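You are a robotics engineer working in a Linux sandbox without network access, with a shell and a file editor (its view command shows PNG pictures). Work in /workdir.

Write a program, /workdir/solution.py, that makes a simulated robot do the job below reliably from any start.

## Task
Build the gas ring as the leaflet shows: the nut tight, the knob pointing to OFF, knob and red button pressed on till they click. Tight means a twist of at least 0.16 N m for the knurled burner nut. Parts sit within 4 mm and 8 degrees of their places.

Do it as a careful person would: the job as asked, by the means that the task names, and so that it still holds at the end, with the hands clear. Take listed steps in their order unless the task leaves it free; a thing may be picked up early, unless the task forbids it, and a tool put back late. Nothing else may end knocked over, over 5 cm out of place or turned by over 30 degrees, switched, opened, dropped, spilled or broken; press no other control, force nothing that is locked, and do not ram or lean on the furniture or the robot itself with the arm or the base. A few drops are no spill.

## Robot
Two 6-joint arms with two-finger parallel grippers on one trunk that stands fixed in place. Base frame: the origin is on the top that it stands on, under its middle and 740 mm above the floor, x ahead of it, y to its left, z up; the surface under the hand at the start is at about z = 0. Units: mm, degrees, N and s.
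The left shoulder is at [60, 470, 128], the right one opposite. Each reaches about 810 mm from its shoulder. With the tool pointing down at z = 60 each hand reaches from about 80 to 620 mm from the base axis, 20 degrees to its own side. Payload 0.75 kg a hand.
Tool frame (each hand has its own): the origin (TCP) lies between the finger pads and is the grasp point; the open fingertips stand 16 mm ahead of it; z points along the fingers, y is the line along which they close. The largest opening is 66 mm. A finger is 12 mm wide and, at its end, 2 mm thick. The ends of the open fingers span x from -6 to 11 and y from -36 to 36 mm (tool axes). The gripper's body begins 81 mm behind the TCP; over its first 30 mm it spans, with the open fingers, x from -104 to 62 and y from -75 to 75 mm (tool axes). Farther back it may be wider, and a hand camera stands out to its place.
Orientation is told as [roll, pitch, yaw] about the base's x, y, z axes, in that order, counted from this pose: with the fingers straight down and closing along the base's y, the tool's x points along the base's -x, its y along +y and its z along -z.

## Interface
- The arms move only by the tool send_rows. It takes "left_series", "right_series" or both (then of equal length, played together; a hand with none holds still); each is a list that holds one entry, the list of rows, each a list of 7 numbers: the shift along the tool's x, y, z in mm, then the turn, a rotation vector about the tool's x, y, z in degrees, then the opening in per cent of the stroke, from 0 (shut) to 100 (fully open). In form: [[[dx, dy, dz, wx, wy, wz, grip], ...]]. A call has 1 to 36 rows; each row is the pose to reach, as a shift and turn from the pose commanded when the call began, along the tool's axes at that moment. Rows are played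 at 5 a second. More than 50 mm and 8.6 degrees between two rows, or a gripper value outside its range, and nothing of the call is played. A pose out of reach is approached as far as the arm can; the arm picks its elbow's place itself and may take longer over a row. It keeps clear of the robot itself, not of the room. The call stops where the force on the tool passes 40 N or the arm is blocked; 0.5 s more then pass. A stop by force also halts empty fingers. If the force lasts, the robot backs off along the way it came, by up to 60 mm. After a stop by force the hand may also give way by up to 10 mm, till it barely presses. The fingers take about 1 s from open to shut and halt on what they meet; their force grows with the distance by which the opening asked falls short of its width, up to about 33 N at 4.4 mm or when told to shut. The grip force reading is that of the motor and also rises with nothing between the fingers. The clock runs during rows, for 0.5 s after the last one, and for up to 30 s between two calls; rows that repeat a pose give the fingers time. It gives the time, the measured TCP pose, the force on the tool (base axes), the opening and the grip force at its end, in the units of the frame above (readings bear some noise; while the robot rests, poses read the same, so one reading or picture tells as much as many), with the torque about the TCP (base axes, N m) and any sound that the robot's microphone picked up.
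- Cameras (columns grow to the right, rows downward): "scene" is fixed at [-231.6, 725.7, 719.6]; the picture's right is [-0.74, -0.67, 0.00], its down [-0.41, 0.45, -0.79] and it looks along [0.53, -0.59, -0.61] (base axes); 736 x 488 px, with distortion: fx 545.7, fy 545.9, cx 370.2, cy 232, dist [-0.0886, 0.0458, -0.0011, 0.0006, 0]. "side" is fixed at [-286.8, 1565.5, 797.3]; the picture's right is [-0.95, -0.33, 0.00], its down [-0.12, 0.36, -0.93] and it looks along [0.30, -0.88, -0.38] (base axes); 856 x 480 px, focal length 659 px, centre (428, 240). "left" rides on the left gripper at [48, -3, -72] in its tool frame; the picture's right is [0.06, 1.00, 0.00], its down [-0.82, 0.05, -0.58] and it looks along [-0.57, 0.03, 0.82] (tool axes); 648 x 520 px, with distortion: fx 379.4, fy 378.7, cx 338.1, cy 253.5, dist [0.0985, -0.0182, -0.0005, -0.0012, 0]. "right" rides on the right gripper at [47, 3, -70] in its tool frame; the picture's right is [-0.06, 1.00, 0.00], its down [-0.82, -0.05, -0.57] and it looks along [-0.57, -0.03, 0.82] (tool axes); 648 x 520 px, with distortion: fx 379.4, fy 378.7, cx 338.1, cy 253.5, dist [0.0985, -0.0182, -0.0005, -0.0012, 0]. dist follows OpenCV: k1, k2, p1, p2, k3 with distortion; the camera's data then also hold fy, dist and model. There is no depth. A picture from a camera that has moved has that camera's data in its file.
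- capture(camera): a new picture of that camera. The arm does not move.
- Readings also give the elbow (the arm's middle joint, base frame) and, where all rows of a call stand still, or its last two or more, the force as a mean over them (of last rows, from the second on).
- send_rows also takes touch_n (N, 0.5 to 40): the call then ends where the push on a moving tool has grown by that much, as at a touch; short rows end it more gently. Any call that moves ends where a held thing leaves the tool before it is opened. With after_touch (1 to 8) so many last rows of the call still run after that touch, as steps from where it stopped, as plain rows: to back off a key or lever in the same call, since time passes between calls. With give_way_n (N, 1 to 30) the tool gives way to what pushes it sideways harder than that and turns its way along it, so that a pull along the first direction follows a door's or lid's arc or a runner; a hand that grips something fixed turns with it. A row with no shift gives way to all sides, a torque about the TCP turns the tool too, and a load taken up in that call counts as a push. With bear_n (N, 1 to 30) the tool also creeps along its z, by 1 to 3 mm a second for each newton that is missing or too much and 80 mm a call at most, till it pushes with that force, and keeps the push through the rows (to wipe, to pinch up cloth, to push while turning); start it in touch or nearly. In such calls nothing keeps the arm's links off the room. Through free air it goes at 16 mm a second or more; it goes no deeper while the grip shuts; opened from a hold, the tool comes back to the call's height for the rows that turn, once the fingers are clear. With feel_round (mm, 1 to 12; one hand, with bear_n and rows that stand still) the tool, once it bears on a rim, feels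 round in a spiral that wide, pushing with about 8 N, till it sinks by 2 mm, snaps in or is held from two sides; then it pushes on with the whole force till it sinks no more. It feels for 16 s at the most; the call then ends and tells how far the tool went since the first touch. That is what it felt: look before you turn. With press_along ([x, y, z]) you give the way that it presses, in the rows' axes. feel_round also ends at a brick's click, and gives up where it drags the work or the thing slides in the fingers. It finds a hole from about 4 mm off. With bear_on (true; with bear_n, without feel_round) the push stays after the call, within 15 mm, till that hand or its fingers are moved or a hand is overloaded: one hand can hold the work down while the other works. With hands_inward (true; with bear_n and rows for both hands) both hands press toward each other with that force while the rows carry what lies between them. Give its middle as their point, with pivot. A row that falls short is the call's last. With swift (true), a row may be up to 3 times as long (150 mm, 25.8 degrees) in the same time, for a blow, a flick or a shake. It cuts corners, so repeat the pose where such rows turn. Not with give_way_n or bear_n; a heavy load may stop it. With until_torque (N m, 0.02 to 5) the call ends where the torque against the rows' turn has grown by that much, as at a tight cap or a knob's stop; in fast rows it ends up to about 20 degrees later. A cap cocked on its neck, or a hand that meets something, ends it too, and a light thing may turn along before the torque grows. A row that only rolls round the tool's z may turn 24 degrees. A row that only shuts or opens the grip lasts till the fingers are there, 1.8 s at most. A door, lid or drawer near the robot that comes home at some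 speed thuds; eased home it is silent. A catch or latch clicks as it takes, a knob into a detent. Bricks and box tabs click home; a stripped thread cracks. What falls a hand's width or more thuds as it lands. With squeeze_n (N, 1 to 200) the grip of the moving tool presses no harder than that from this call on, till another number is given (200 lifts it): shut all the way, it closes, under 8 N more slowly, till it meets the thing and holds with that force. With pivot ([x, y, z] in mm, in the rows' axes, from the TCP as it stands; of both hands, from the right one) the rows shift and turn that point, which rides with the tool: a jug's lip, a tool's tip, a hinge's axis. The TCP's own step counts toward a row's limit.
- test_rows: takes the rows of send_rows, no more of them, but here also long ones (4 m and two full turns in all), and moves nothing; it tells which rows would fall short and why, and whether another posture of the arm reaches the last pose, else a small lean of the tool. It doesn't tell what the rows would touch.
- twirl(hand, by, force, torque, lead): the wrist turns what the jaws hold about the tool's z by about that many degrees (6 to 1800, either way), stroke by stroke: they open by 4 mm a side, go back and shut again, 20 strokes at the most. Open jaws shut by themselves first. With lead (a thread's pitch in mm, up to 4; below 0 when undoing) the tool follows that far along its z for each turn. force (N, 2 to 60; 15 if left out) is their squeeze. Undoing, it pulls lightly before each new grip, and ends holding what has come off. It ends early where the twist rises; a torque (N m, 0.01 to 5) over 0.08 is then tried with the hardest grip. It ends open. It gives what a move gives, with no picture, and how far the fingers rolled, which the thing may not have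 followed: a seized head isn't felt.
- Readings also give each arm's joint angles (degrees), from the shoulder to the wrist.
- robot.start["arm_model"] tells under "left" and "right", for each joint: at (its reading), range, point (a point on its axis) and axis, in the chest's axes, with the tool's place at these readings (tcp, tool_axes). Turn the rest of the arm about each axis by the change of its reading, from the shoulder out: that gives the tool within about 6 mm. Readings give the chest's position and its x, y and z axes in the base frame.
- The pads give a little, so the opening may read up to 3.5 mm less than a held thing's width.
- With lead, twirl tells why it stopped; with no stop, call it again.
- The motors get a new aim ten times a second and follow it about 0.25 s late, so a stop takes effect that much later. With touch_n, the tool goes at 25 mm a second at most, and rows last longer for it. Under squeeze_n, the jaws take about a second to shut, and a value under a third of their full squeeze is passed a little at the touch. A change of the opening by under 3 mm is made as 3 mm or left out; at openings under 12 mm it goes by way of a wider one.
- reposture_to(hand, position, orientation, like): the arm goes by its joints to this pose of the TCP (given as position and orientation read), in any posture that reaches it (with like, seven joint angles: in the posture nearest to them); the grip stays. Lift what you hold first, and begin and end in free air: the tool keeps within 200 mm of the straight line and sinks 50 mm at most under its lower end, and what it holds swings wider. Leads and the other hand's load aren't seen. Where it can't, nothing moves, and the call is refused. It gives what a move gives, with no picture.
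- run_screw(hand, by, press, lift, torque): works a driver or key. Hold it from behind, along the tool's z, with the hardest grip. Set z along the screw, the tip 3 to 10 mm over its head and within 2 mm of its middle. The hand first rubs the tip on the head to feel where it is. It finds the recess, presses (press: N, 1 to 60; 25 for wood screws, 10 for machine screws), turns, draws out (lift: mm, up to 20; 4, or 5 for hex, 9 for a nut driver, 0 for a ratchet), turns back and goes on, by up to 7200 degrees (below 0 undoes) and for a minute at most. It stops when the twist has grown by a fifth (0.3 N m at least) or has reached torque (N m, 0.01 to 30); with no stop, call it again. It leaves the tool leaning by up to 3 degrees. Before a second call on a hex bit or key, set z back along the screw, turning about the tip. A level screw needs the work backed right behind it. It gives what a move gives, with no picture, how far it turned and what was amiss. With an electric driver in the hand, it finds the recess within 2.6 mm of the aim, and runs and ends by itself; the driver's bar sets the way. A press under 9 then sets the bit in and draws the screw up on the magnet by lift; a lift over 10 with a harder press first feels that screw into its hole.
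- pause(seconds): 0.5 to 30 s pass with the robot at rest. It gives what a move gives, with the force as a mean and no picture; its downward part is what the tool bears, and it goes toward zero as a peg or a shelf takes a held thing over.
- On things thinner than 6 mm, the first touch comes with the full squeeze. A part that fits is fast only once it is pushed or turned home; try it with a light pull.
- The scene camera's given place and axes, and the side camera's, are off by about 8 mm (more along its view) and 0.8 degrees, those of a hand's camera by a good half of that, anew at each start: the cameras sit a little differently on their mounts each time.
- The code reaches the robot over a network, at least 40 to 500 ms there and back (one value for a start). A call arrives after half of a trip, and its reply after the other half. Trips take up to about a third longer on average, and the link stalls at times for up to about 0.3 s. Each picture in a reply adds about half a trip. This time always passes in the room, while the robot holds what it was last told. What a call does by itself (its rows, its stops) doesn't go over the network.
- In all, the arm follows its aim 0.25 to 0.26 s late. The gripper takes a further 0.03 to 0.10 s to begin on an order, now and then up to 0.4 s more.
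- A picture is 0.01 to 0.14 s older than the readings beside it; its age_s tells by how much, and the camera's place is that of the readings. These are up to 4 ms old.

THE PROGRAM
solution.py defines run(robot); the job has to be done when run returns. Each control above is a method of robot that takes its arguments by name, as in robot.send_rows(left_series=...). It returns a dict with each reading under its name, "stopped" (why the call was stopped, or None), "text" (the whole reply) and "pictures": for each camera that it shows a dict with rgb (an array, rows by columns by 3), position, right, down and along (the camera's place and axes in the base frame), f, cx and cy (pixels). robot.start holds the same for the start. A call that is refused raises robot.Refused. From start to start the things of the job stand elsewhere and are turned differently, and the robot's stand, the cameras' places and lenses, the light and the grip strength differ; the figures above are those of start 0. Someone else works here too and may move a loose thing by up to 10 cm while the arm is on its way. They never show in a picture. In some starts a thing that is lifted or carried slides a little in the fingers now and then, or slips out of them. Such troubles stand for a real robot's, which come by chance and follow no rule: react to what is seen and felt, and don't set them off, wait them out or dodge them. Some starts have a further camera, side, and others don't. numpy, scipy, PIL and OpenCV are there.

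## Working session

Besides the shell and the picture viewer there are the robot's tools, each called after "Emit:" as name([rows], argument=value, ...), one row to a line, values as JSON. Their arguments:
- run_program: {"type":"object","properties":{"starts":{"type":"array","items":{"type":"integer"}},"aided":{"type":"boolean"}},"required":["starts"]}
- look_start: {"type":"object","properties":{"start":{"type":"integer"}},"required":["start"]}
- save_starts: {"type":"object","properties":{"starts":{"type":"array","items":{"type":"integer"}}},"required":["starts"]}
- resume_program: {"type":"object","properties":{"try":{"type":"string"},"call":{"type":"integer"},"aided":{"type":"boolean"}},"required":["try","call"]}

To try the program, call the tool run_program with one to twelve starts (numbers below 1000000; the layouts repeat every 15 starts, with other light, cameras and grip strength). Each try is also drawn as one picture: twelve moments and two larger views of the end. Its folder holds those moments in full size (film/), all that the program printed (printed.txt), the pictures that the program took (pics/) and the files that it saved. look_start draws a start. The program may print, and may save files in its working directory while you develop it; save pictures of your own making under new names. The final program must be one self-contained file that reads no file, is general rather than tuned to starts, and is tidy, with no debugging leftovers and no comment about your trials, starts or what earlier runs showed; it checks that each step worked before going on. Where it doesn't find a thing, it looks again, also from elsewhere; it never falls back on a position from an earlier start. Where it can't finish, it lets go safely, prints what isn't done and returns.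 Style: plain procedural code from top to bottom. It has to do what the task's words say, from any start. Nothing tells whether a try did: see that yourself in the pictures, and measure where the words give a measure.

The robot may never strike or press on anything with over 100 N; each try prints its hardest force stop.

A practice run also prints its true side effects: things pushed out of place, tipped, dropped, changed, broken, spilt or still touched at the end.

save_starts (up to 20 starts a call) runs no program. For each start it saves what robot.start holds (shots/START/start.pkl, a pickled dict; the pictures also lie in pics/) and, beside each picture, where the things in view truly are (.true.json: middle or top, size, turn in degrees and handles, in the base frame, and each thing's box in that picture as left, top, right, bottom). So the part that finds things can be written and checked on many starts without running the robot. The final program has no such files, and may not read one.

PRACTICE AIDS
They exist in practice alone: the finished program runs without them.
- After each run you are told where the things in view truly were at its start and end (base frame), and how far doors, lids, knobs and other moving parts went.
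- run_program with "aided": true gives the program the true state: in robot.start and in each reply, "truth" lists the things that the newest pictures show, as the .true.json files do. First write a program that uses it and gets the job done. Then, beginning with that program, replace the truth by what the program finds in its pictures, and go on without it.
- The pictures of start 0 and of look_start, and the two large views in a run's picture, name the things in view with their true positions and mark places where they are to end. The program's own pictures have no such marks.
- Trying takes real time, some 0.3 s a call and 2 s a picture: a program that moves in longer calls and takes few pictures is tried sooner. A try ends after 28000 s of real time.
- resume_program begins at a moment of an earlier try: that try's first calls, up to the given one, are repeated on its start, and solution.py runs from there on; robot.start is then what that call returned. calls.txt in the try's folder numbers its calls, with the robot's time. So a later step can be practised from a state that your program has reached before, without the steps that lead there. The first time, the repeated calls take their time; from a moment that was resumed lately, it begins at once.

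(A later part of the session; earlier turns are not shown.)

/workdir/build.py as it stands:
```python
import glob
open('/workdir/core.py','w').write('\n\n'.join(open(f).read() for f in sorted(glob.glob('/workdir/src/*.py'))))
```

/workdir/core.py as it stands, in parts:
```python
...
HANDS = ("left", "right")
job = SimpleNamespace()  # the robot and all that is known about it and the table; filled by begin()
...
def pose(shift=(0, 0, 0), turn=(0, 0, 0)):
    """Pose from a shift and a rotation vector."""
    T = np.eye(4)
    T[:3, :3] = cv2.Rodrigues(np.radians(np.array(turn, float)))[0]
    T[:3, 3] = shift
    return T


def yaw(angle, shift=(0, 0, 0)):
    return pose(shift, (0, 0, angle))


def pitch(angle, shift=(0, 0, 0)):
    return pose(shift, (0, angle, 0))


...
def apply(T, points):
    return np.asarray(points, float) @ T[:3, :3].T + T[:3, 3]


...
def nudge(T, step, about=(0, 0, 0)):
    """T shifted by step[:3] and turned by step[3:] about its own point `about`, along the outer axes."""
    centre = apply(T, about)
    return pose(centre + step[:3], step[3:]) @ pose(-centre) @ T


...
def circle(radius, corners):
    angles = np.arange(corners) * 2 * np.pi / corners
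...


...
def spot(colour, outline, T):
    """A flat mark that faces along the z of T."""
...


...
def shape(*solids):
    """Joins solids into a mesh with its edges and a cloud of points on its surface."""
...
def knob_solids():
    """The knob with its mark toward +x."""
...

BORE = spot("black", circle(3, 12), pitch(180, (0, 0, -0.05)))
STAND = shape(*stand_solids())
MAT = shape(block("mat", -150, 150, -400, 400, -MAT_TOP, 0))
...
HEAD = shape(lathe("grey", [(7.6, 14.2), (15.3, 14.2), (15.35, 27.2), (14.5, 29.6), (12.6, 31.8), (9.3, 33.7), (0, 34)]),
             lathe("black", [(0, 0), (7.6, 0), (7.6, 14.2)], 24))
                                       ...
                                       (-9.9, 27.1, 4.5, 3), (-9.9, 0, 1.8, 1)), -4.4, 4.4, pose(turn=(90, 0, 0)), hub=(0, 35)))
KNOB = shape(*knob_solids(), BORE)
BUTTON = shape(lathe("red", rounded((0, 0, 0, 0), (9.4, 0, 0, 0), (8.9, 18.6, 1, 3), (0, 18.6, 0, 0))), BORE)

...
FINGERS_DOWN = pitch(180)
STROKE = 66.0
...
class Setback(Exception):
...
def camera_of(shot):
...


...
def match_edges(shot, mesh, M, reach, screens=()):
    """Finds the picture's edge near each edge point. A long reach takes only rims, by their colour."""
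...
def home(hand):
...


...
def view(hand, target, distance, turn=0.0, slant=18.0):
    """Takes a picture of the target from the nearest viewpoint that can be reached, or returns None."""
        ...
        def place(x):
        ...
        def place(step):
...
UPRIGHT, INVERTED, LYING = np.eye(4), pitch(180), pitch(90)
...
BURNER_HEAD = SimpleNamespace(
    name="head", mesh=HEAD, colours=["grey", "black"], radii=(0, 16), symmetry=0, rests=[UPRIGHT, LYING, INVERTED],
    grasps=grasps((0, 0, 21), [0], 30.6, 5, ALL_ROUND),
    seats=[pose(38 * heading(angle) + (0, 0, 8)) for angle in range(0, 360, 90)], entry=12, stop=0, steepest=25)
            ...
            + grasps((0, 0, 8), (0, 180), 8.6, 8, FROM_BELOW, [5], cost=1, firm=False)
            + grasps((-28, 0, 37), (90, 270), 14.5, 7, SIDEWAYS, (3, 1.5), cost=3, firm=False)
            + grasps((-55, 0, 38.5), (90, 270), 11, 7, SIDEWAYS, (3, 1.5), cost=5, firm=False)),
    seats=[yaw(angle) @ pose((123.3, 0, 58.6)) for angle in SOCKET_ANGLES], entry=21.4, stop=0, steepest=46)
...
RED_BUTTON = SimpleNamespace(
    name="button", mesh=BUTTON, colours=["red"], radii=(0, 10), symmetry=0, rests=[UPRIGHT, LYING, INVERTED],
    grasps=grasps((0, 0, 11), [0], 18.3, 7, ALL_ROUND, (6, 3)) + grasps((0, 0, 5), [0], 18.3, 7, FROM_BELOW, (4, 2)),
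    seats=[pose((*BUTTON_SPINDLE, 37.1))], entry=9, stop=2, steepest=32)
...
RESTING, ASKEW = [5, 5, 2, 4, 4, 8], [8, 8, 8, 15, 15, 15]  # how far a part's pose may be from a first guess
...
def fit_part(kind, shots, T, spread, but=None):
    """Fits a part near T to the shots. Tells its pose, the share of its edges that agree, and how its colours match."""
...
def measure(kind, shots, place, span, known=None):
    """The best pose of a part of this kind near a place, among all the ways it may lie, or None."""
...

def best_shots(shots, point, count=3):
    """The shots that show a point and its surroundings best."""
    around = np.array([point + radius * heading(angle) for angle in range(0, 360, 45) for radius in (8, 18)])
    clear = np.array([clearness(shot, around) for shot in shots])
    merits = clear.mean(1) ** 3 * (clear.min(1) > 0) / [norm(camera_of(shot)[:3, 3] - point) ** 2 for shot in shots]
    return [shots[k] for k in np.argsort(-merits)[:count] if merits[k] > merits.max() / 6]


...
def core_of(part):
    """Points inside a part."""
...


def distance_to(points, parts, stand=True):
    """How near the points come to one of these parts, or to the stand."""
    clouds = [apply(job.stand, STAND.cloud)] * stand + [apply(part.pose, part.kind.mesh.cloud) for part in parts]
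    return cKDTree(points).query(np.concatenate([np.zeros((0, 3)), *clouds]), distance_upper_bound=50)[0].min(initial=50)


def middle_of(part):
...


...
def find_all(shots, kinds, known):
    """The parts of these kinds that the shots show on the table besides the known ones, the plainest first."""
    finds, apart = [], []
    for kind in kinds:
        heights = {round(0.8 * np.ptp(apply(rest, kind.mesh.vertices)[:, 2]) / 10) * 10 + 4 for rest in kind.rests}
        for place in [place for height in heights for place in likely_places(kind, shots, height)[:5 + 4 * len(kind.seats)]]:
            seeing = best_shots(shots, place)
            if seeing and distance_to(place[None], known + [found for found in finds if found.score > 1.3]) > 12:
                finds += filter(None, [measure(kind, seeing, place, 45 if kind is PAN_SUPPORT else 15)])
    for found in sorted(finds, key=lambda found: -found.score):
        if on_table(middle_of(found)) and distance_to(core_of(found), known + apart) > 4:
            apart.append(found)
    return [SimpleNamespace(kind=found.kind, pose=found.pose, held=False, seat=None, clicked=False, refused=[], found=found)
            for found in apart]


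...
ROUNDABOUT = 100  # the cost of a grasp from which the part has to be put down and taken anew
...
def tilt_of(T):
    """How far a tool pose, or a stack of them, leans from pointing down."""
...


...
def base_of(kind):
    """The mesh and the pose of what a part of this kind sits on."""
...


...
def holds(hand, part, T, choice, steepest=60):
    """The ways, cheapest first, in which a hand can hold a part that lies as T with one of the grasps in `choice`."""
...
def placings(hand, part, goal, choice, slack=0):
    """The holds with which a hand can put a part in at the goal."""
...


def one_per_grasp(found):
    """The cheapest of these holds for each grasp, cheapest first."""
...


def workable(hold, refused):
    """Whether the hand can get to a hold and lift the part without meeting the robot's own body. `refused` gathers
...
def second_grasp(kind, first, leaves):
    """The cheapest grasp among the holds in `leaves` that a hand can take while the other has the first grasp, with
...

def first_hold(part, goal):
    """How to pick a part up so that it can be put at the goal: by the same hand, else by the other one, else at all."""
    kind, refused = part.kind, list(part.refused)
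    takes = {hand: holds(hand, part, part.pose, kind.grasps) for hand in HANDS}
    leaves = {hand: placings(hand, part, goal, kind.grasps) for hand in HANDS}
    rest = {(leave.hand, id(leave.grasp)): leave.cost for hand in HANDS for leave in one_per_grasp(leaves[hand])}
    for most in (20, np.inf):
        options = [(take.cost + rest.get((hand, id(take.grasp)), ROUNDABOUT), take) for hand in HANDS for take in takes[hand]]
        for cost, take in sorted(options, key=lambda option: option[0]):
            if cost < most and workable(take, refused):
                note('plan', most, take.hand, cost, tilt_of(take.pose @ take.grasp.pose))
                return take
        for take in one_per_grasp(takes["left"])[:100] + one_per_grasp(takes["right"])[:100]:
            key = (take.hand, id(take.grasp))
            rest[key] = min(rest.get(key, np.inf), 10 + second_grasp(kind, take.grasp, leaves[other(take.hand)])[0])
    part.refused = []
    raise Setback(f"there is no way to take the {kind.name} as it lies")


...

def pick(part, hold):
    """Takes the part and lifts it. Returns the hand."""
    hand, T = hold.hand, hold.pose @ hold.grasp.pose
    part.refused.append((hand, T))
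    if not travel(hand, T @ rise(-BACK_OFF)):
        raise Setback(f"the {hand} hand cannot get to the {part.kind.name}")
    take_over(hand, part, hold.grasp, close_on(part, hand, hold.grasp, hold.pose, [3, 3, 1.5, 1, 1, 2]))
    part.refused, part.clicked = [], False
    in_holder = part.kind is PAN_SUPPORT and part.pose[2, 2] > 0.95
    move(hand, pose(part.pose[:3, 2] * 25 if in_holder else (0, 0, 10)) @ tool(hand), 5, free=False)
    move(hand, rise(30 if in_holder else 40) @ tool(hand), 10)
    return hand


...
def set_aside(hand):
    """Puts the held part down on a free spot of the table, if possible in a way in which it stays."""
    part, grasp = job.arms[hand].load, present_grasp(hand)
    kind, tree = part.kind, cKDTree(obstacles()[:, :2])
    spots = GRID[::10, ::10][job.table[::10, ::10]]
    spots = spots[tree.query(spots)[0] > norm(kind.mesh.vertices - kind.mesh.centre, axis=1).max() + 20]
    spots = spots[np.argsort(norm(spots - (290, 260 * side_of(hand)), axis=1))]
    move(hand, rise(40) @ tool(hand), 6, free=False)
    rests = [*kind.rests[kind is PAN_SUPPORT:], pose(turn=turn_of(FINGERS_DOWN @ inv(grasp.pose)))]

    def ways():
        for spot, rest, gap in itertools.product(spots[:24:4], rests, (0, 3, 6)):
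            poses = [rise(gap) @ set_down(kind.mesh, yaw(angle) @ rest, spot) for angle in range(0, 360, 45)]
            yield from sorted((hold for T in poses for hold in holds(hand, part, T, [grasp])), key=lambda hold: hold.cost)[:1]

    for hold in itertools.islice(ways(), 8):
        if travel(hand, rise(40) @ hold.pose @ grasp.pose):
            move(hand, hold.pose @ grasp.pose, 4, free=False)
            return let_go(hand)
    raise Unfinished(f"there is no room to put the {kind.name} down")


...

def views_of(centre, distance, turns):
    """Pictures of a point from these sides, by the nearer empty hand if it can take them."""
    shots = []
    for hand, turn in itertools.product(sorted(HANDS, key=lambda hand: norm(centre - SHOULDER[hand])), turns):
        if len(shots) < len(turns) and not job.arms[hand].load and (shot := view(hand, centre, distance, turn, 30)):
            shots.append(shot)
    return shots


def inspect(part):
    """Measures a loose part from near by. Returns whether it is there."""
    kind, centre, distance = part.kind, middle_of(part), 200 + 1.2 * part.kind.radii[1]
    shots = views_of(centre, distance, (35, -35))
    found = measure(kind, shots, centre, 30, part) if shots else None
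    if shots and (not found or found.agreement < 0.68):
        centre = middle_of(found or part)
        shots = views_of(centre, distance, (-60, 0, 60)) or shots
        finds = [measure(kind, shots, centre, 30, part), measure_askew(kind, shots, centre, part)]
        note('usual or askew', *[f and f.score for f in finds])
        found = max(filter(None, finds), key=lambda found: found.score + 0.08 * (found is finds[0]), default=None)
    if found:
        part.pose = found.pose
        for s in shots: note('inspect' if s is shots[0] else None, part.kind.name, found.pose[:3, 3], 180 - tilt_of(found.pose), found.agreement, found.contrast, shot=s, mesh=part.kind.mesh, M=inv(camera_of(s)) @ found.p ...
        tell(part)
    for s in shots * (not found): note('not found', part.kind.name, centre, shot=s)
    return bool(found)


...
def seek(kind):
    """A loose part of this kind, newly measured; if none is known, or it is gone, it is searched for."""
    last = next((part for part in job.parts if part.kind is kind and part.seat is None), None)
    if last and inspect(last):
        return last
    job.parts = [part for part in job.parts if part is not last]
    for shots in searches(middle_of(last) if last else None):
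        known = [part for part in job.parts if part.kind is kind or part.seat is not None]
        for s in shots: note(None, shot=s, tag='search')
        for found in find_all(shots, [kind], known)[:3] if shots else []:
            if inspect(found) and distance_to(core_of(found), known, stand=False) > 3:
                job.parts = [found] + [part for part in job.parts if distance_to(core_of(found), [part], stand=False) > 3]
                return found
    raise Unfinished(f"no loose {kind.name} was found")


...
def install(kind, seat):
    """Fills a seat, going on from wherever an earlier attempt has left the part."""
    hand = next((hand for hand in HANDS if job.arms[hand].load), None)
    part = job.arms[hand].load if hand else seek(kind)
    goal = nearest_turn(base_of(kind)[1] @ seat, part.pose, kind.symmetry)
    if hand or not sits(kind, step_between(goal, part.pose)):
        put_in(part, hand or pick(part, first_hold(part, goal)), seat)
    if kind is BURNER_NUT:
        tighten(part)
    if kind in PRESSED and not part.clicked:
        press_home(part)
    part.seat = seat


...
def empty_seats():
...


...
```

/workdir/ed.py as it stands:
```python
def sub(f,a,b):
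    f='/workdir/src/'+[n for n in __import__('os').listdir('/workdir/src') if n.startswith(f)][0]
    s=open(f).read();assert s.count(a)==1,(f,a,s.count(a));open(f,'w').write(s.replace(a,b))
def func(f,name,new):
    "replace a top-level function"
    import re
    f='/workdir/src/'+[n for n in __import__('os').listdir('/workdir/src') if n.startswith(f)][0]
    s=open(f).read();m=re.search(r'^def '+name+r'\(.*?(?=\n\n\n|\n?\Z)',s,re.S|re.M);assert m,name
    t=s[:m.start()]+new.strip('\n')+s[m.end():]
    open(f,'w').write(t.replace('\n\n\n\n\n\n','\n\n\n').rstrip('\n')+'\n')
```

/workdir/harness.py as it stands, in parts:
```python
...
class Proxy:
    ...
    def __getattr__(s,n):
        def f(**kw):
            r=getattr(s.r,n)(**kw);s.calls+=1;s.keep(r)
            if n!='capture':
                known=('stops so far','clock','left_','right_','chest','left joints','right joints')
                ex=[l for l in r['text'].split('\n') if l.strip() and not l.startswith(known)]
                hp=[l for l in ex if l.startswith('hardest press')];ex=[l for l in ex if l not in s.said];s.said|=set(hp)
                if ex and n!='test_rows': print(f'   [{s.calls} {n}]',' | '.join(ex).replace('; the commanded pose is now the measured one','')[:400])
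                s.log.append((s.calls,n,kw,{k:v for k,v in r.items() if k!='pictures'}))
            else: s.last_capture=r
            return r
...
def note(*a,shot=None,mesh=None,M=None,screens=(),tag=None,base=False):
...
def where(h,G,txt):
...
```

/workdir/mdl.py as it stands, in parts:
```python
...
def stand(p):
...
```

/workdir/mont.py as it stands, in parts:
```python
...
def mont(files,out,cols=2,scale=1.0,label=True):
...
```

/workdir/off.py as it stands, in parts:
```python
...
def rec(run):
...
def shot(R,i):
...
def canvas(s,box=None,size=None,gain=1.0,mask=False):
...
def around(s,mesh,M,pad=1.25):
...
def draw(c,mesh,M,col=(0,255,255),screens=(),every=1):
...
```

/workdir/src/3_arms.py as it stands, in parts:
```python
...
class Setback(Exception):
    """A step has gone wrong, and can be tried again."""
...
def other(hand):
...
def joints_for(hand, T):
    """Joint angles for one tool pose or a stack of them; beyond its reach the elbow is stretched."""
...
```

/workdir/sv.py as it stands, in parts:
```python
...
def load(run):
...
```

View /workdir/v/a.png

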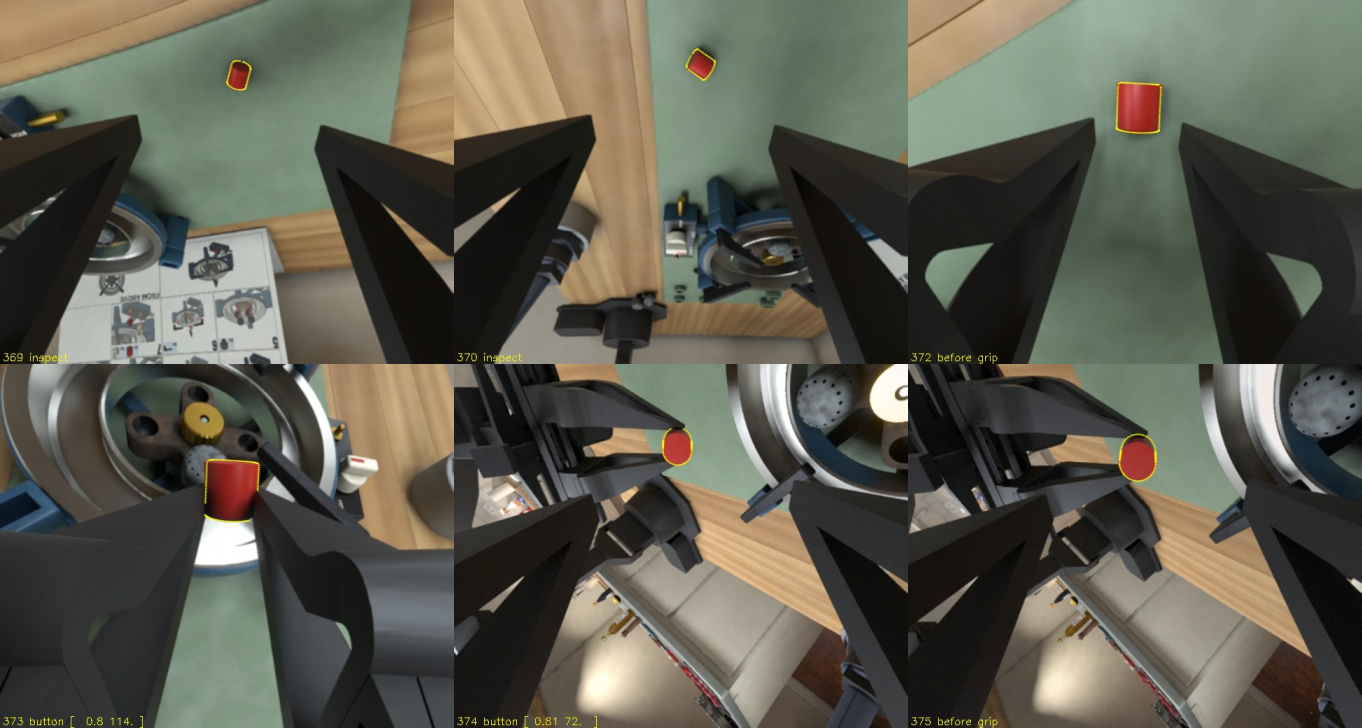

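```bash
cd /workdir && export OMP_NUM_THREADS=1 && cat > t31.py <<'EOF'
import pickle,cv2,numpy as np
from mont import mont
r=pickle.load(open('runs/038_start54/rec.pkl','rb'));S=r['shots'];out=[]
for i in (363,364,365,366,369,370,371,372,373,375,376,377,429,430,431):
    im=cv2.imdecode(S[i]['png'],1);f=im.astype(float)+4
    m=np.uint8((f[...,2]/f[...,1]>2.0)&(f[...,2]>40));n,l,st,c=cv2.connectedComponentsWithStats(m);k=1+st[1:,4].argmax();x,y=c[k];h=int(max(st[k,2:4])*0.75)
    cr=cv2.resize(cv2.getRectSubPix(im,(2*h,2*h),(x,y)),(280,280),interpolation=cv2.INTER_CUBIC);cr=np.uint8(255*(cr/255)**0.7);cv2.putText(cr,str(i),(3,15),0,0.5,(0,255,255));out.append(cr)
mont(out,'v/a.png',5,1)
pickle.dump(dict(shots={i:S[i] for i in (363,364,369,370,371,372,429,430)},state=r['state']),open('v/b54.pkl','wb'))
EOF
python t31.py
```

```text
(no output)
```

View /workdir/v/a.png

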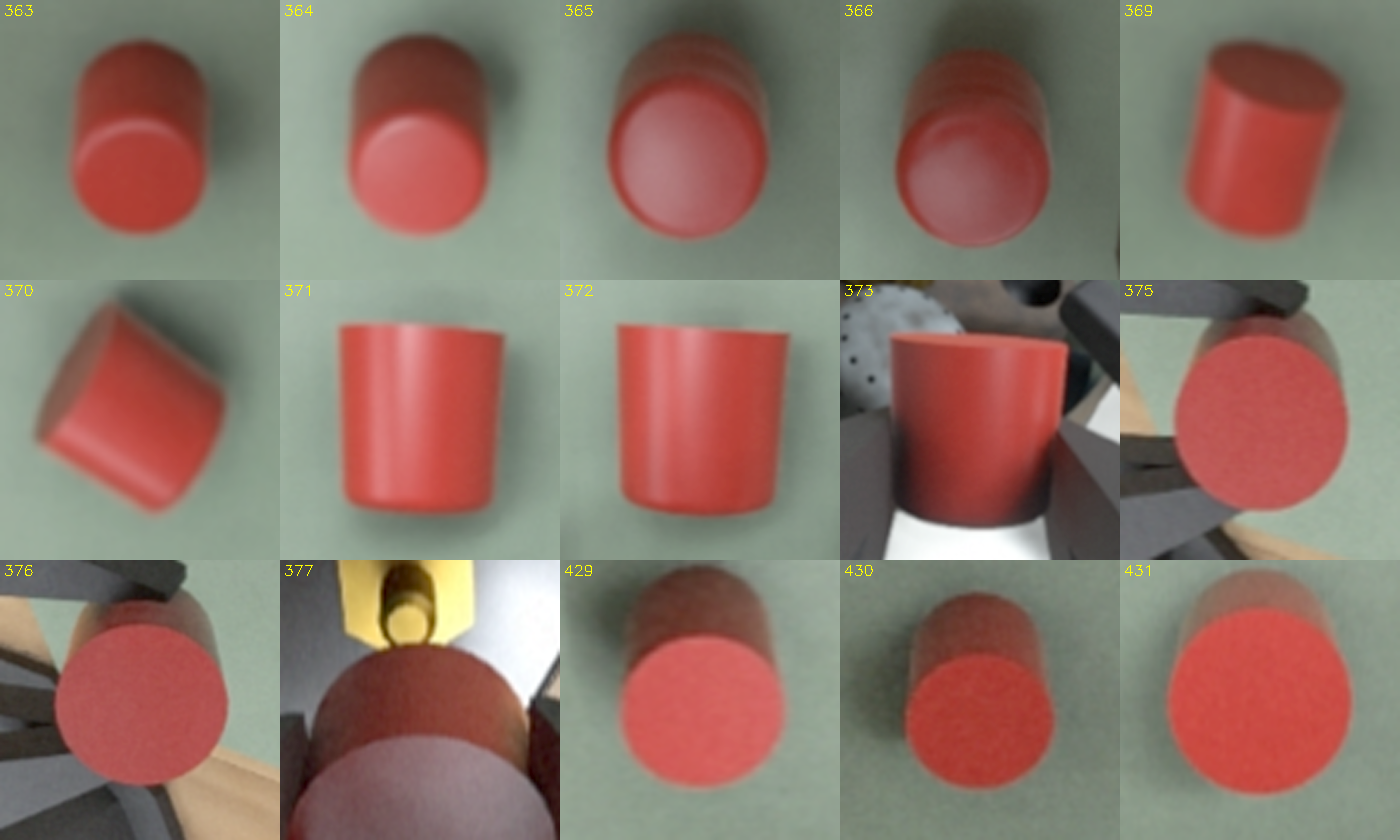

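```bash
cd /workdir && export OMP_NUM_THREADS=1 && cat off.py | head -40; python - <<'EOF'
from ed import *
sub('2','''BORE = spot("black", circle(3, 12), pitch(180, (0, 0, -0.05)))
''','')
sub('2','shape(*knob_solids(), BORE)','shape(*knob_solids())')
sub('2','(0, 18.6, 0, 0))), BORE)','(0, 18.6, 0, 0))))')
EOF
python build.py; grep -n -A1 "inspect button" runs/038_start4*/log.txt runs/03[0-7]_start{38,40,43}/log.txt | cut -c1-150; ls runs/027_start22/ | tr '\n' ' '
```

```text
"dev only: offline access to recorded runs"
import pickle,glob,sys,cv2,numpy as np
import core
from core import *
from mont import mont
np.set_printoptions(precision=2,suppress=True,linewidth=220)
def rec(run):
    R=pickle.load(open(sorted(glob.glob(f'/workdir/runs/{run}{"" if "start" in run else "*"}/rec.pkl'))[-1],'rb'));vars(job).clear();vars(job).update(R['state']);return R
def shot(R,i):
    s=R['shots'][i];rgb=cv2.imdecode(s['png'],1)[...,::-1].copy()
    o=SimpleNamespace(hand=s['hand'],lens=s['lens'],joints=s['joints'],width=s['width'],rgb=rgb,n=i,tag=s['tag'],truth=s['truth'],call=s['call'],
        image=cv2.GaussianBlur(rgb,(0,0),0.6),tone=s['tone'],cells=tone_cells(tones_of(rgb)-s['tone']))
    o.cells[o.image.min(2)>225]=-1;o.blocked=finger_mask(o);return o
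def canvas(s,box=None,size=None,gain=1.0,mask=False):
    im=np.ascontiguousarray(s.rgb[...,::-1])
    if gain!=1: im=(255*(im/255.)**(1/gain)).astype(np.uint8)
    if mask: cv2.drawContours(im,cv2.findContours(s.blocked.astype(np.uint8),1,1)[0],-1,(255,0,255),1)
    x0,y0,w,h=box or (0,0,648,520);k=(size or w)/w
    im=cv2.warpAffine(im,np.array([[k,0,(0.5-x0)*k-0.5],[0,k,(0.5-y0)*k-0.5]]),(int(w*k),int(h*k)),flags=cv2.INTER_CUBIC if k>=1 else cv2.INTER_LINEAR)
    cv2.putText(im,f'{s.n} {s.tag}',(3,im.shape[0]-4),0,0.45,(0,255,255),1)
    return SimpleNamespace(im=im,k=k,o=np.array([x0,y0]),s=s)
def around(s,mesh,M,pad=1.25):
    u=np.clip(project(s.lens,apply(M,mesh.vertices)),0,(648,520));c=(u.max(0)+u.min(0))/2;w=max((u.max(0)-u.min(0)).max()*pad,30);return (*(c-w/2),w,w)
def draw(c,mesh,M,col=(0,255,255),screens=(),every=1):
    e=visible_edges(c.s,mesh,M,screens)
    for x,y in ((e.pixels-c.o+0.5)*c.k-0.5)[::every]: cv2.circle(c.im,(int(x*16),int(y*16)),7,col,-1,cv2.LINE_AA,4)
    return c

def save(run,R): R['state']=dict(vars(job));pickle.dump(R,open(glob.glob(f'/workdir/runs/{run}/rec.pkl')[0],'wb'))
def truths(R,last=False):
    T={}
    for n,l in R['truth'].items():
        for c,t in l: T[(n,tuple(t['centre']))]=t
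    return list(T.values())
def calvec():
    x=[]
    for a in job.arms.values(): d=inv(a.given_mount)@a.mount;x+=[*a.offsets,*d[:3,3],*turn_of(d)]
    for T in(job.stand,job.mat): x+=[*T[:2,3],bearing(T[:3,0])]
    return np.array(x)
RUNS=[f'009_start{k}' for k in(1,5,7,8,10,14,18,29,42)]
runs/038_start45/log.txt:440:[1775]#393 inspect button [183.4 285. 8.3] 1.12 0.89 0.92
runs/038_start45/log.txt-441-      truth 189 282 18 yaw -90.0 tilt 0 | mine [188.4 284.2  17.5] -1.2 1.1
--
runs/038_start45/log.txt:449:[1805]#399 inspect button [181.8 287.6 7.4] 1.09 0.93 0.92
runs/038_start45/log.txt-450-      truth 187 285 18 yaw -99.0 tilt 0 | mine [186.8 286.8  16.7] -2.7 1.1
--
runs/038_start46/log.txt:1605:[1769]#378 inspect button [215.6 241.1 8.6] 0.80 0.91 0.91
runs/038_start46/log.txt-1606-      truth 215 239 18 yaw -66.0 tilt 0 | mine [213.6 239.2  17.8] -1.3 0.8
--
runs/038_start46/log.txt:1633:[1799]#384 inspect button [215.5 242.2 8.3] 1.12 0.90 0.90
runs/038_start46/log.txt-1634-      truth 215 240 18 yaw -71.0 tilt 0 | mine [213.5 240.3  17.6] -4.0 1.1
--
runs/038_start49/log.txt:1069:[1717]#341 inspect button [165.6 169.9 8.6] 1.02 0.96 0.93
runs/038_start49/log.txt-1070-      truth 165 170 18 yaw -35.0 tilt 0 | mine [164.2 171.   17.9] -0.3 1.0
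--
runs/038_start49/log.txt:1103:[1754]#347 inspect button [165.7 169.8 8.3] 1.05 0.96 0.94
runs/038_start49/log.txt-1104-      truth 165 170 18 yaw -35.0 tilt 0 | mine [164.3 170.8  17.6] 0.7 1.1
--
runs/038_start49/log.txt:1137:[1791]#353 inspect button [165.7 169.9 8.4] 1.21 0.96 0.93
runs/038_start49/log.txt-1138-      truth 165 170 18 yaw -35.0 tilt 0 | mine [164.2 170.9  17.7] -0.2 1.2
--
runs/038_start49/log.txt:1171:[1828]#359 inspect button [165.7 169.7 7.9] 1.33 0.96 0.93
runs/038_start49/log.txt-1172-      truth 165 170 18 yaw -35.0 tilt 0 | mine [164.3 170.6  17.2] -0.7 1.3
--
runs/038_start49/log.txt:1204:[1864]#365 inspect button [165.6 170. 8.9] 0.96 0.96 0.93
runs/038_start49/log.txt-1205-      truth 165 170 18 yaw -35.0 tilt 0 | mine [164.2 171.1  18.2] -0.1 1.0
--
runs/032_start38/log.txt:279:[801]#198 inspect button [190.7 264.6 7.8] 0.50 0.96 0.91
runs/032_start38/log.txt:280:[801]#199 inspect button [190.7 264.6 7.8] 0.50 0.96 0.91
runs/032_start38/log.txt-281-      truth 197 266 18 yaw -120.0 tilt 0 | mine [197.8 266.   17.1] -0.4 0.5
--
runs/037_start40/log.txt:101:[275]#61 inspect button [222.1 261.9 8.5] 0.30 0.96 0.94
runs/037_start40/log.txt-102-      truth 216 263 18 yaw -96.0 tilt 0 | mine [216.1 263.6  17.8] -1.2 0.3
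--
runs/032_start43/log.txt:285:[803]#185 inspect button [188.2 262.8 7.5] 1.20 0.94 0.92
runs/032_start43/log.txt:286:[803]#186 inspect button [188.2 262.8 7.5] 1.20 0.94 0.92
runs/032_start43/log.txt-287-      truth 191 263 18 yaw 172.0 tilt 0 | mine [190.1 263.5  16.8] 0.9 1.2
--
runs/035_start43/log.txt:2:[11]#0 inspect button [188.4 262.5 7. ] 1.20 0.94 0.93
runs/035_start43/log.txt-3-      truth 191 263 18 yaw 172.0 tilt 0 | mine [190.3 263.2  16.3] 0.5 1.2
calls.txt ck_0.pkl ck_1.pkl ck_10.pkl ck_11.pkl ck_12.pkl ck_13.pkl ck_2.pkl ck_3.pkl ck_4.pkl ck_5.pkl ck_6.pkl ck_7.pkl ck_8.pkl ck_9.pkl film.png log.txt printed.txt solution.py vis 
```

```bash
cd /workdir && export OMP_NUM_THREADS=1 && cat > t32.py <<'EOF'
"cut the shots of inspections out of big recordings"
import pickle,re,sys,os,core
for run in sys.argv[1:]:
    R=pickle.load(open(f'runs/{run}/rec.pkl','rb'));cases=[];L=open(f'runs/{run}/log.txt').read().split('\n');seated=0
    for k,l in enumerate(L):
        if l.startswith('checkpoint'): seated=int(l.split()[1])
        m=re.match(r'\[(\d+)\]#(\d+) inspect (\w+) \[(.*?)\]',l)
        if m and m[3] in('button','head','knob','nut'):
            ids=[i for i in range(int(m[2]),int(m[2])+3) if i<len(R['shots']) and R['shots'][i]['call']<=int(m[1])]
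            near=[int(x[1]) for x in (re.match(r'\[\d+\]#(\d+) before',q) for q in L[k:k+7]) if x]
            cases.append(dict(kind=m[3],ids=ids,near=near,pos=[float(v) for v in m[4].split()],line=l,truth=L[k+1].strip(),seated=seated))
    keep={i for c in cases for i in c['ids']+c['near']}
    pickle.dump(dict(cases=cases,state=R['state'],shots={i:dict(R['shots'][i],truth=None) for i in keep}),open(f'v/c{run}.pkl','wb'));print(run,len(cases),len(keep))
EOF
python t32.py 038_start45 038_start46 038_start49 038_start54 035_start43 037_start40; ls -la v/c0*; cat > t33.py <<'EOF'
from off import *
core.note=lambda *a,**k:None
def rough(shots,T):
    o=[]
    for s in shots:
        e=match_edges(s,BUTTON,inv(camera_of(s))@T,3);r=e.rim
        o.append(np.where(e.found,np.minimum(e.offsets**2,1.5),1.5)[r])
    return np.sqrt(np.concatenate(o).mean())
FL=pose(BUTTON.centre)@pitch(180)@pose(-BUTTON.centre)
for f in sorted(glob.glob('v/c03*.pkl')):
    R=pickle.load(open(f,'rb'));vars(job).clear();vars(job).update(R['state']);job.parts=[p for p in job.parts if p.kind.name!='button']
    for h in HANDS: job.arms[h].joints=joints_for(h,home(h))-job.arms[h].offsets
    for c in R['cases']:
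        if c['kind']!='button':continue
        S=[shot(R,i) for i in c['ids']];N=[shot(R,i) for i in c['near']]
        b=measure(RED_BUTTON,S,np.array(c['pos']),30);txt=''
        for ss in [S]+[[n] for n in N]+[S+N[:1]]:
            fs=[fit_part(RED_BUTTON,ss,T,RESTING) for T in (b.pose,b.pose@FL)]
            txt+=' | '+' '.join(f'{rough(ss,q.pose):.2f}' for q in fs)
        print(f[-6:-4],c['ids'],c['truth'].split('|')[0][-22:],b.pose[:3,2],txt)
EOF
python t33.py
```

```text
038_start45 16 61
038_start46 17 54
038_start49 18 66
038_start54 15 60
035_start43 1 4
037_start40 2 8
-rw-r--r-- 1 agent agent  2456296 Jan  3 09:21 v/c035_start43.pkl
-rw-r--r-- 1 agent agent  4928393 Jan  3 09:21 v/c037_start40.pkl
-rw-r--r-- 1 agent agent 24827942 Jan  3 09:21 v/c038_start45.pkl
-rw-r--r-- 1 agent agent 23855875 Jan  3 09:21 v/c038_start46.pkl
-rw-r--r-- 1 agent agent 30111290 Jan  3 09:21 v/c038_start49.pkl
-rw-r--r-- 1 agent agent 25474633 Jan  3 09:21 v/c038_start54.pkl
43 [0, 1] 3 18 yaw 172.0 tilt 0  [-0.02 -0.01  1.  ]  | 0.38 0.66 | 0.45 0.52 | 0.41 0.45 | 0.49 0.61
40 [61, 62] 3 18 yaw -96.0 tilt 0  [-0.   -0.01  1.  ]  | 0.32 0.55 | 0.38 0.47 | 0.34 0.64 | 0.37 0.65
45 [393, 394] 2 18 yaw -90.0 tilt 0  [-0.01 -0.01  1.  ]  | 0.64 0.82 | 0.28 0.55 | 0.24 0.62 | 0.57 0.69
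45 [399, 400] 5 18 yaw -99.0 tilt 0  [-0.02 -0.01  1.  ]  | 0.42 0.62 | 0.27 0.41 | 0.25 0.47 | 0.58 0.74
46 [378, 379] 9 18 yaw -66.0 tilt 0  [-0.01 -0.01  1.  ]  | 0.63 0.80 | 0.42 0.58 | 0.60 0.77
46 [384, 385] 0 18 yaw -71.0 tilt 0  [-0.01 -0.01  1.  ]  | 0.56 0.77 | 0.46 0.53 | 0.54 0.68
49 [341, 342] 0 18 yaw -35.0 tilt 0  [-0.02 -0.01  1.  ]  | 0.27 0.52 | 0.28 0.55 | 0.31 0.59
49 [347, 348] 0 18 yaw -35.0 tilt 0  [-0.01 -0.01  1.  ]  | 0.22 0.48 | 0.17 0.48 | 0.29 0.59
49 [353, 354] 0 18 yaw -35.0 tilt 0  [-0.02 -0.01  1.  ]  | 0.25 0.61 | 0.19 0.44 | 0.24 0.54
49 [359, 360] 0 18 yaw -35.0 tilt 0  [-0.01 -0.02  1.  ]  | 0.28 0.59 | 0.33 0.55 | 0.33 0.73
49 [365, 366] 0 18 yaw -35.0 tilt 0  [-0.02 -0.01  1.  ]  | 0.26 0.52 | 0.24 0.49 | 0.32 0.66
54 [363, 364] 2 18 yaw -90.0 tilt 0  [-0.   -0.01  1.  ]  | 0.59 0.78 | 0.29 0.58 | 0.49 0.61 | 0.50 0.71
54 [369, 370] 17 yaw -121.0 tilt 90  [ 0.86 -0.51 -0.  ]  | 0.58 0.65 | 0.41 0.61 | 0.36 0.73 | 0.66 0.75
54 [429, 430] 8 yaw -112.0 tilt 180  [ 0.02 -0.   -1.  ]  | 0.39 0.64 | 0.53 0.77 | 0.43 0.73 | 0.47 0.71
```

```bash
cd /workdir && export OMP_NUM_THREADS=1 && python - <<'EOF'
import re,glob,numpy as np
D={};G={}
for f in glob.glob('runs/0[23]*/log.txt'):
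    if int(f[5:8])<27: continue
    for l in open(f):
        m=re.match(r'\[\d+\]#\d+ inspect ([a-z ]+) \[.*?\] (\S+) (\S+) (\S+)',l)
        if m: k=m[1];D.setdefault(k,set()).add((f,l.split('#')[0],float(m[3])))
        m=re.match(r'\[\d+\]#\d+ before grip \[.*?\] (\S+) (\S+)',l)
        if m: G.setdefault(k,[]).append(float(m[1]))
for k,v in D.items(): print(k,len(v),np.percentile([x[2] for x in v],[0,5,25,50,75]).round(2),np.percentile(G[k],[0,5,25,50,75]).round(2))
EOF
grep -n "head" runs/038_start46/log.txt | grep -v "sight\|truth" | cut -c1-110 | head -40
```

```text
drip ring 30 [0.52 0.59 0.72 0.8  0.89] [0.63 0.65 0.78 0.9  0.91]
cross 28 [0.71 0.76 0.79 0.84 0.87] [0.14 0.57 0.63 0.74 0.82]
nut 29 [0.74 0.74 0.79 0.82 0.85] [0.64 0.7  0.77 0.81 0.85]
head 114 [0.6  0.69 0.75 0.82 0.91] [0.12 0.51 0.81 0.9  0.93]
support 144 [0.43 0.69 0.81 0.85 0.9 ] [0.66 0.81 0.9  0.94 0.96]
knob 43 [0.68 0.7  0.78 0.84 0.88] [0.75 0.77 0.82 0.87 0.89]
button 28 [0.82 0.84 0.92 0.94 0.96] [0.65 0.78 0.91 0.95 0.95]
1:   [4 send_rows] head pan, tilt: [-1.9, 59.2]
2:   [6 send_rows] head pan, tilt: [-1.9, 59.2]
3:   [9 send_rows] head pan, tilt: [-1.9, 59.2]
4:   [12 send_rows] head pan, tilt: [-1.9, 59.2]
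5:   [15 send_rows] head pan, tilt: [-1.9, 59.2]
6:   [18 send_rows] head pan, tilt: [-1.9, 59.2]
7:   [21 send_rows] head pan, tilt: [-1.9, 59.2]
8:   [24 send_rows] head pan, tilt: [-1.9, 59.2]
9:   [27 send_rows] head pan, tilt: [-1.9, 59.2]
11:   [30 send_rows] head pan, tilt: [-1.9, 59.2]
12:   [33 send_rows] head pan, tilt: [-1.9, 59.2]
13:   [36 send_rows] head pan, tilt: [-1.9, 59.2]
14:   [39 send_rows] head pan, tilt: [-1.9, 59.2]
15:   [42 send_rows] head pan, tilt: [-1.9, 59.2]
16:   [45 send_rows] head pan, tilt: [-1.9, 59.2]
17:   [47 send_rows] head pan, tilt: [-1.9, 59.2]
18:   [48 send_rows] head pan, tilt: [-1.9, 59.2]
19:   [51 send_rows] head pan, tilt: [-1.9, 59.2]
20:   [54 send_rows] head pan, tilt: [-1.9, 59.2]
21:   [57 send_rows] head pan, tilt: [-1.9, 59.2]
22:   [60 send_rows] head pan, tilt: [-1.9, 59.2]
23:   [63 send_rows] head pan, tilt: [-1.9, 59.2]
24:   [66 send_rows] head pan, tilt: [-1.9, 59.2]
25:   [69 send_rows] head pan, tilt: [-1.9, 59.2]
27:   [72 send_rows] head pan, tilt: [-1.9, 59.2]
28:   [75 send_rows] head pan, tilt: [-1.9, 59.2]
29:   [78 send_rows] head pan, tilt: [-1.9, 59.2]
30:   [81 send_rows] head pan, tilt: [-1.9, 59.2]
31:   [84 send_rows] head pan, tilt: [-1.9, 59.2]
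34:   [87 send_rows] head pan, tilt: [-1.9, 59.2]
35:   [89 send_rows] head pan, tilt: [-1.9, 59.2]
36:   [92 send_rows] head pan, tilt: [-1.9, 59.2]
40:   [95 send_rows] head pan, tilt: [-1.9, 59.2]
41:   [96 send_rows] head pan, tilt: [-1.9, 59.2]
43:   [98 send_rows] head pan, tilt: [-1.9, 59.2]
44:   [99 send_rows] head pan, tilt: [-1.9, 59.2]
46:   [101 send_rows] head pan, tilt: [-1.9, 59.2]
47:   [102 send_rows] head pan, tilt: [-1.9, 59.2]
48:   [103 send_rows] head pan, tilt: [-1.9, 59.2]
50:   [104 send_rows] head pan, tilt: [-1.9, 59.2]
```

```bash
cd /workdir && export OMP_NUM_THREADS=1 && sed -i "s/known=('stops so far',/known=('head pan','stops so far',/" harness.py && python - <<'EOF'
from ed import *
func('7','grasps','''
def grasps(centre, spins, width, gap, tilts, beyond=(5, 2.5), ahead=3.0, cost=0.0, firm=True, axes=UPRIGHT):
    """Ways to hold a part about a centre: the fingers close across `width`, along the y of the axes turned by a spin,
    and are tilted about that line; their tips reach `beyond` the centre. Shallow grasps cost more, and only firm ones
    serve for putting the part in."""
    return [SimpleNamespace(pose=pose(centre) @ axes @ yaw(spin) @ pitch(tilt) @ FINGERS_DOWN @ pose((-ahead, 0, reach - 16)),
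                            width=width, opening=min(width + 2 * gap, STROKE), cost=cost + (beyond[0] - reach) / 3, firm=firm)
            for spin in spins for tilt in tilts for reach in beyond]
''')
sub('7','(3, 1.5), cost=3, firm=False)','(3, 1.5), cost=3, firm=False, axes=LYING)')
sub('7','(3, 1.5), cost=5, firm=False)','(3, 1.5), cost=5, firm=False, axes=LYING)')
sub('7','''radii=(0, 16), symmetry=0, rests=[UPRIGHT, LYING, INVERTED],
    grasps=grasps((0, 0, 21)''','''radii=(0, 16), symmetry=0, rests=[UPRIGHT, LYING, pitch(61), INVERTED],
    grasps=grasps((0, 0, 21)''')
sub('7','def best_shots(','''def right_way_round(part, shots):
    """The pose of a part whose ends look much alike, or the same end for end if its outline fits more closely so."""
    mesh = part.kind.mesh

    def misfit(shot, T):
        edges = match_edges(shot, mesh, inv(camera_of(shot)) @ fit_part(part.kind, [shot], T, RESTING, part).pose, 3)
        misses = np.where(edges.found, np.minimum(edges.offsets ** 2, 1.5), 1.5)[edges.rim]
        return misses.sum() / (len(misses) + 1)

    poses = part.pose, part.pose @ nudge(UPRIGHT, (0, 0, 0, 0, 180, 0), mesh.centre)
    note('ends', np.array([[misfit(shot, T) for shot in shots] for T in poses]))
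    return min(poses, key=lambda T: sum(misfit(shot, T) for shot in shots) * (1 - 0.1 * T[2, 2]))


def best_shots(''')
func('7','core_of','''
def distances(points, parts, stand=True):
    """How far each point is from these parts and the stand."""
    clouds = [apply(job.stand, STAND.cloud)] * stand + [apply(part.pose, part.kind.mesh.cloud) for part in parts]
    return cKDTree(np.concatenate([np.zeros((0, 3)), *clouds])).query(points)[0]
''')
func('7','distance_to','''
def overlaps(part, parts, stand=True):
    """Whether a part would take up room that belongs to one of these parts, or to the stand."""
    core = apply(part.pose, 0.8 * part.kind.mesh.cloud + 0.2 * part.kind.mesh.centre)
    return np.mean(distances(core, parts, stand) < 5) > 0.12
''')
sub('7','distance_to(place[None], known','distances(place, known')
sub('7','distance_to(core_of(found), known + apart) > 4:','not overlaps(found, known + apart):')
sub('a','distance_to(core_of(found), known, stand=False) > 3:','not overlaps(found, known, stand=False):')
sub('a','if distance_to(core_of(found), [part], stand=False) > 3]','if not overlaps(found, [part], stand=False)]')
sub('a','def views_of(centre, distance, turns):','def views_of(centre, distance, turns, slant=30):')
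sub('a','view(hand, centre, distance, turn, 30)','view(hand, centre, distance, turn, slant)')
sub('a','''        part.pose = found.pose
''','''        part.pose = found.pose
        if kind is RED_BUTTON:
            part.pose = right_way_round(part, shots + views_of(middle_of(part), 160, [0], 10 + 30 * abs(part.pose[2, 2])))
''')
func('8','first_hold','''
def first_hold(part, T, goal):
    """How to pick up a part that lies as T so that it can be put at the goal: by the same hand, else by the other one,
    else at all. Returns the cost and the hold, which is None if there is no way."""
    kind, refused = part.kind, list(part.refused)
    takes = {hand: holds(hand, part, T, kind.grasps) for hand in HANDS}
    leaves = {hand: placings(hand, part, goal, kind.grasps) for hand in HANDS}
    rest = {(leave.hand, id(leave.grasp)): leave.cost for hand in HANDS for leave in one_per_grasp(leaves[hand])}
    for most in (20, np.inf):
        options = [(take.cost + rest.get((hand, id(take.grasp)), ROUNDABOUT), take) for hand in HANDS for take in takes[hand]]
        for cost, take in sorted(options, key=lambda option: option[0]):
            if cost < most and workable(take, refused):
                note('plan', most, take.hand, cost, tilt_of(take.pose @ take.grasp.pose))
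                return cost, take
        for take in one_per_grasp(takes["left"])[:100] + one_per_grasp(takes["right"])[:100]:
            key = (take.hand, id(take.grasp))
            rest[key] = min(rest.get(key, np.inf), 10 + second_grasp(kind, take.grasp, leaves[other(take.hand)])[0])
    return np.inf, None
''')
sub('9','''def pick(part, hold):
    """Takes the part and lifts it. Returns the hand."""
''','''def pick(part, goal):
    """Takes the part in a way that suits the goal, and lifts it. Returns the hand."""
    hold = first_hold(part, part.pose, goal)[1]
    if hold is None:
        part.refused = []
        raise Setback(f"there is no way to take the {part.kind.name} as it lies")
''')
sub('a','pick(part, first_hold(part, goal))','pick(part, goal)')
sub('9','''    """Puts the held part down on a free spot of the table, if possible in a way in which it stays."""''','''    """Puts the held part down on a free spot of the table, if possible so that it stays and can be taken on from there."""''')
sub('9','key=lambda hold: hold.cost)[:1]','key=lambda hold: hold.cost)[:3]')
sub('9','''    for hold in itertools.islice(ways(), 8):
''','''    choice, goal = list(itertools.islice(ways(), 24)), base_of(kind)[1] @ empty_seats()[0][1]
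    for hold in itertools.chain((hold for hold in choice if first_hold(part, hold.pose, goal)[0] < ROUNDABOUT), choice):
''')
EOF
python build.py; python final.py /tmp/f.py; cat > t34.py <<'EOF'
from off import *
import time
core.note=lambda *a,**k:None
for f in sorted(glob.glob('v/c038*.pkl')):
    R=pickle.load(open(f,'rb'));vars(job).clear();vars(job).update(R['state']);job.parts=[]
    for h in HANDS: job.arms[h].joints=joints_for(h,home(h))-job.arms[h].offsets
    for c in R['cases']:
        if c['kind']!='head':continue
        S=[shot(R,i) for i in c['ids']];t=time.time()
        b=measure(BURNER_HEAD,S,np.array(c['pos']),30)
        print(f[-6:-4],c['ids'],c['truth'].split('|')[0][-9:],c['line'].split(']')[-1],'| now',*([round(180-tilt_of(b.pose)),round(b.agreement,2),round(b.contrast,2)] if b else [None]),round(time.time()-t,1))
EOF
python t34.py
```

```text
1929 lines; longest 133
45 [102, 103] 0 tilt 0   1.05 0.94 0.89 | now 1 0.93 0.89 0.5
45 [108, 109]  tilt 61   3.99 0.75 0.87 | now 57 0.85 0.91 0.5
45 [122, 123, 124]  tilt 90   84.97 0.69 0.85 | now 85 0.68 0.85 0.8
45 [139, 140] 0 tilt 0   1.99 0.70 0.85 | now 1 0.71 0.86 0.5
45 [147, 148, 149]  tilt 61   52.77 0.78 0.90 | now 55 0.76 0.89 0.8
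45 [164, 165] 0 tilt 0   1.49 0.72 0.90 | now 2 0.7 0.89 0.5
45 [193, 194] 0 tilt 0   3.40 0.73 0.68 | now 3 0.73 0.66 0.5
45 [207, 208, 209] 0 tilt 0   1.51 0.76 0.68 | now 2 0.76 0.68 0.8
45 [252, 253, 254] 0 tilt 0   1.46 0.71 0.71 | now 6 0.62 0.74 0.8
45 [434, 435, 436] 0 tilt 0   11.48 0.72 0.71 | now 8 0.64 0.71 0.8
46 [99, 100] 0 tilt 0   1.46 0.80 0.85 | now 1 0.79 0.85 0.6
46 [113, 114] tilt 180   179.15 0.77 0.88 | now 179 0.76 0.88 0.6
46 [129, 130] 0 tilt 0   1.51 0.81 0.84 | now 2 0.8 0.84 0.6
46 [137, 138, 139] tilt 180   179.39 0.76 0.83 | now 179 0.77 0.83 0.8
46 [154, 155] 0 tilt 0   14.03 0.74 0.82 | now 2 0.77 0.8 0.6
46 [170, 171, 172]  tilt 61   65.97 0.69 0.84 | now 55 0.75 0.85 0.6
46 [179, 180, 181]  tilt 61   55.56 0.77 0.85 | now 56 0.78 0.85 0.6
46 [192, 193] tilt 180   178.55 0.69 0.89 | now 179 0.71 0.89 0.6
46 [198, 199]  tilt 61   4.21 0.73 0.84 | now 58 0.87 0.89 0.6
46 [234, 235]  tilt 90   84.14 0.69 0.87 | now 84 0.69 0.87 0.5
49 [93, 94] 0 tilt 0   0.29 0.90 0.89 | now 0 0.89 0.89 0.5
49 [99, 100]  tilt 90   82.34 0.80 0.89 | now 82 0.82 0.89 0.5
49 [115, 116] 0 tilt 0   0.39 0.86 0.89 | now 0 0.86 0.89 0.6
49 [123, 124, 125] 0 tilt 0   1.64 0.87 0.76 | now 1 0.88 0.76 0.8
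49 [136, 137] 0 tilt 0   0.97 0.87 0.86 | now 1 0.86 0.87 0.5
49 [142, 143] 0 tilt 0   2.68 0.88 0.86 | now 3 0.86 0.86 0.5
49 [154, 155]  tilt 62   5.58 0.73 0.83 | now 60 0.92 0.89 0.5
49 [162, 163, 164] tilt 180   75.36 0.60 0.80 | now 179 0.82 0.9 0.8
49 [175, 176, 177] tilt 131   133.16 0.75 0.90 | now 102 0.53 0.84 0.8
54 [93, 94] 0 tilt 0   2.35 0.94 0.88 | now 2 0.94 0.88 0.7
54 [107, 108]  tilt 61   2.33 0.76 0.61 | now 59 0.81 0.64 0.6
54 [113, 114]  tilt 62   1.60 0.76 0.60 | now 59 0.85 0.64 0.6
54 [119, 120]  tilt 62   4.91 0.74 0.74 | now 60 0.86 0.79 0.6
54 [125, 126]  tilt 62   4.32 0.83 0.74 | now 5 0.82 0.73 0.6
54 [129, 130] 0 tilt 0   2.59 0.95 0.80 | now 2 0.96 0.8 0.5
54 [135, 136]  tilt 90   82.74 0.78 0.89 | now 83 0.8 0.9 0.5
54 [151, 152] 0 tilt 0   1.66 0.92 0.83 | now 1 0.91 0.83 0.6
```

```bash
cd /workdir && export OMP_NUM_THREADS=1 && cat > t35.py <<'EOF'
from off import *
core.note=lambda *a,**k:None
out=[]
for f,ids in [(54,(125,135)),(45,(193,)),(49,(99,123)),(46,(234,))]:
    R=pickle.load(open(f'v/c038_start{f}.pkl','rb'));vars(job).clear();vars(job).update(R['state']);job.parts=[]
    for h in HANDS: job.arms[h].joints=joints_for(h,home(h))-job.arms[h].offsets
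    for c in R['cases']:
        if c['ids'][0] not in ids:continue
        S=[shot(R,i) for i in c['ids']];b=measure(BURNER_HEAD,S,np.array(c['pos']),30)
        for s in S[:2]+[shot(R,i) for i in c['near'][:1]]:
            T=b.pose if any(s is q for q in S) else fit_part(BURNER_HEAD,[s],b.pose,[3,3,1.5,1,1,2]).pose
            M=inv(camera_of(s))@T;out.append(draw(canvas(s,around(s,HEAD,M,1.5),260,1.6),HEAD,M).im)
mont(out,'v/a.png',6,1)
EOF
python t35.py
```

```text
(no output)
```

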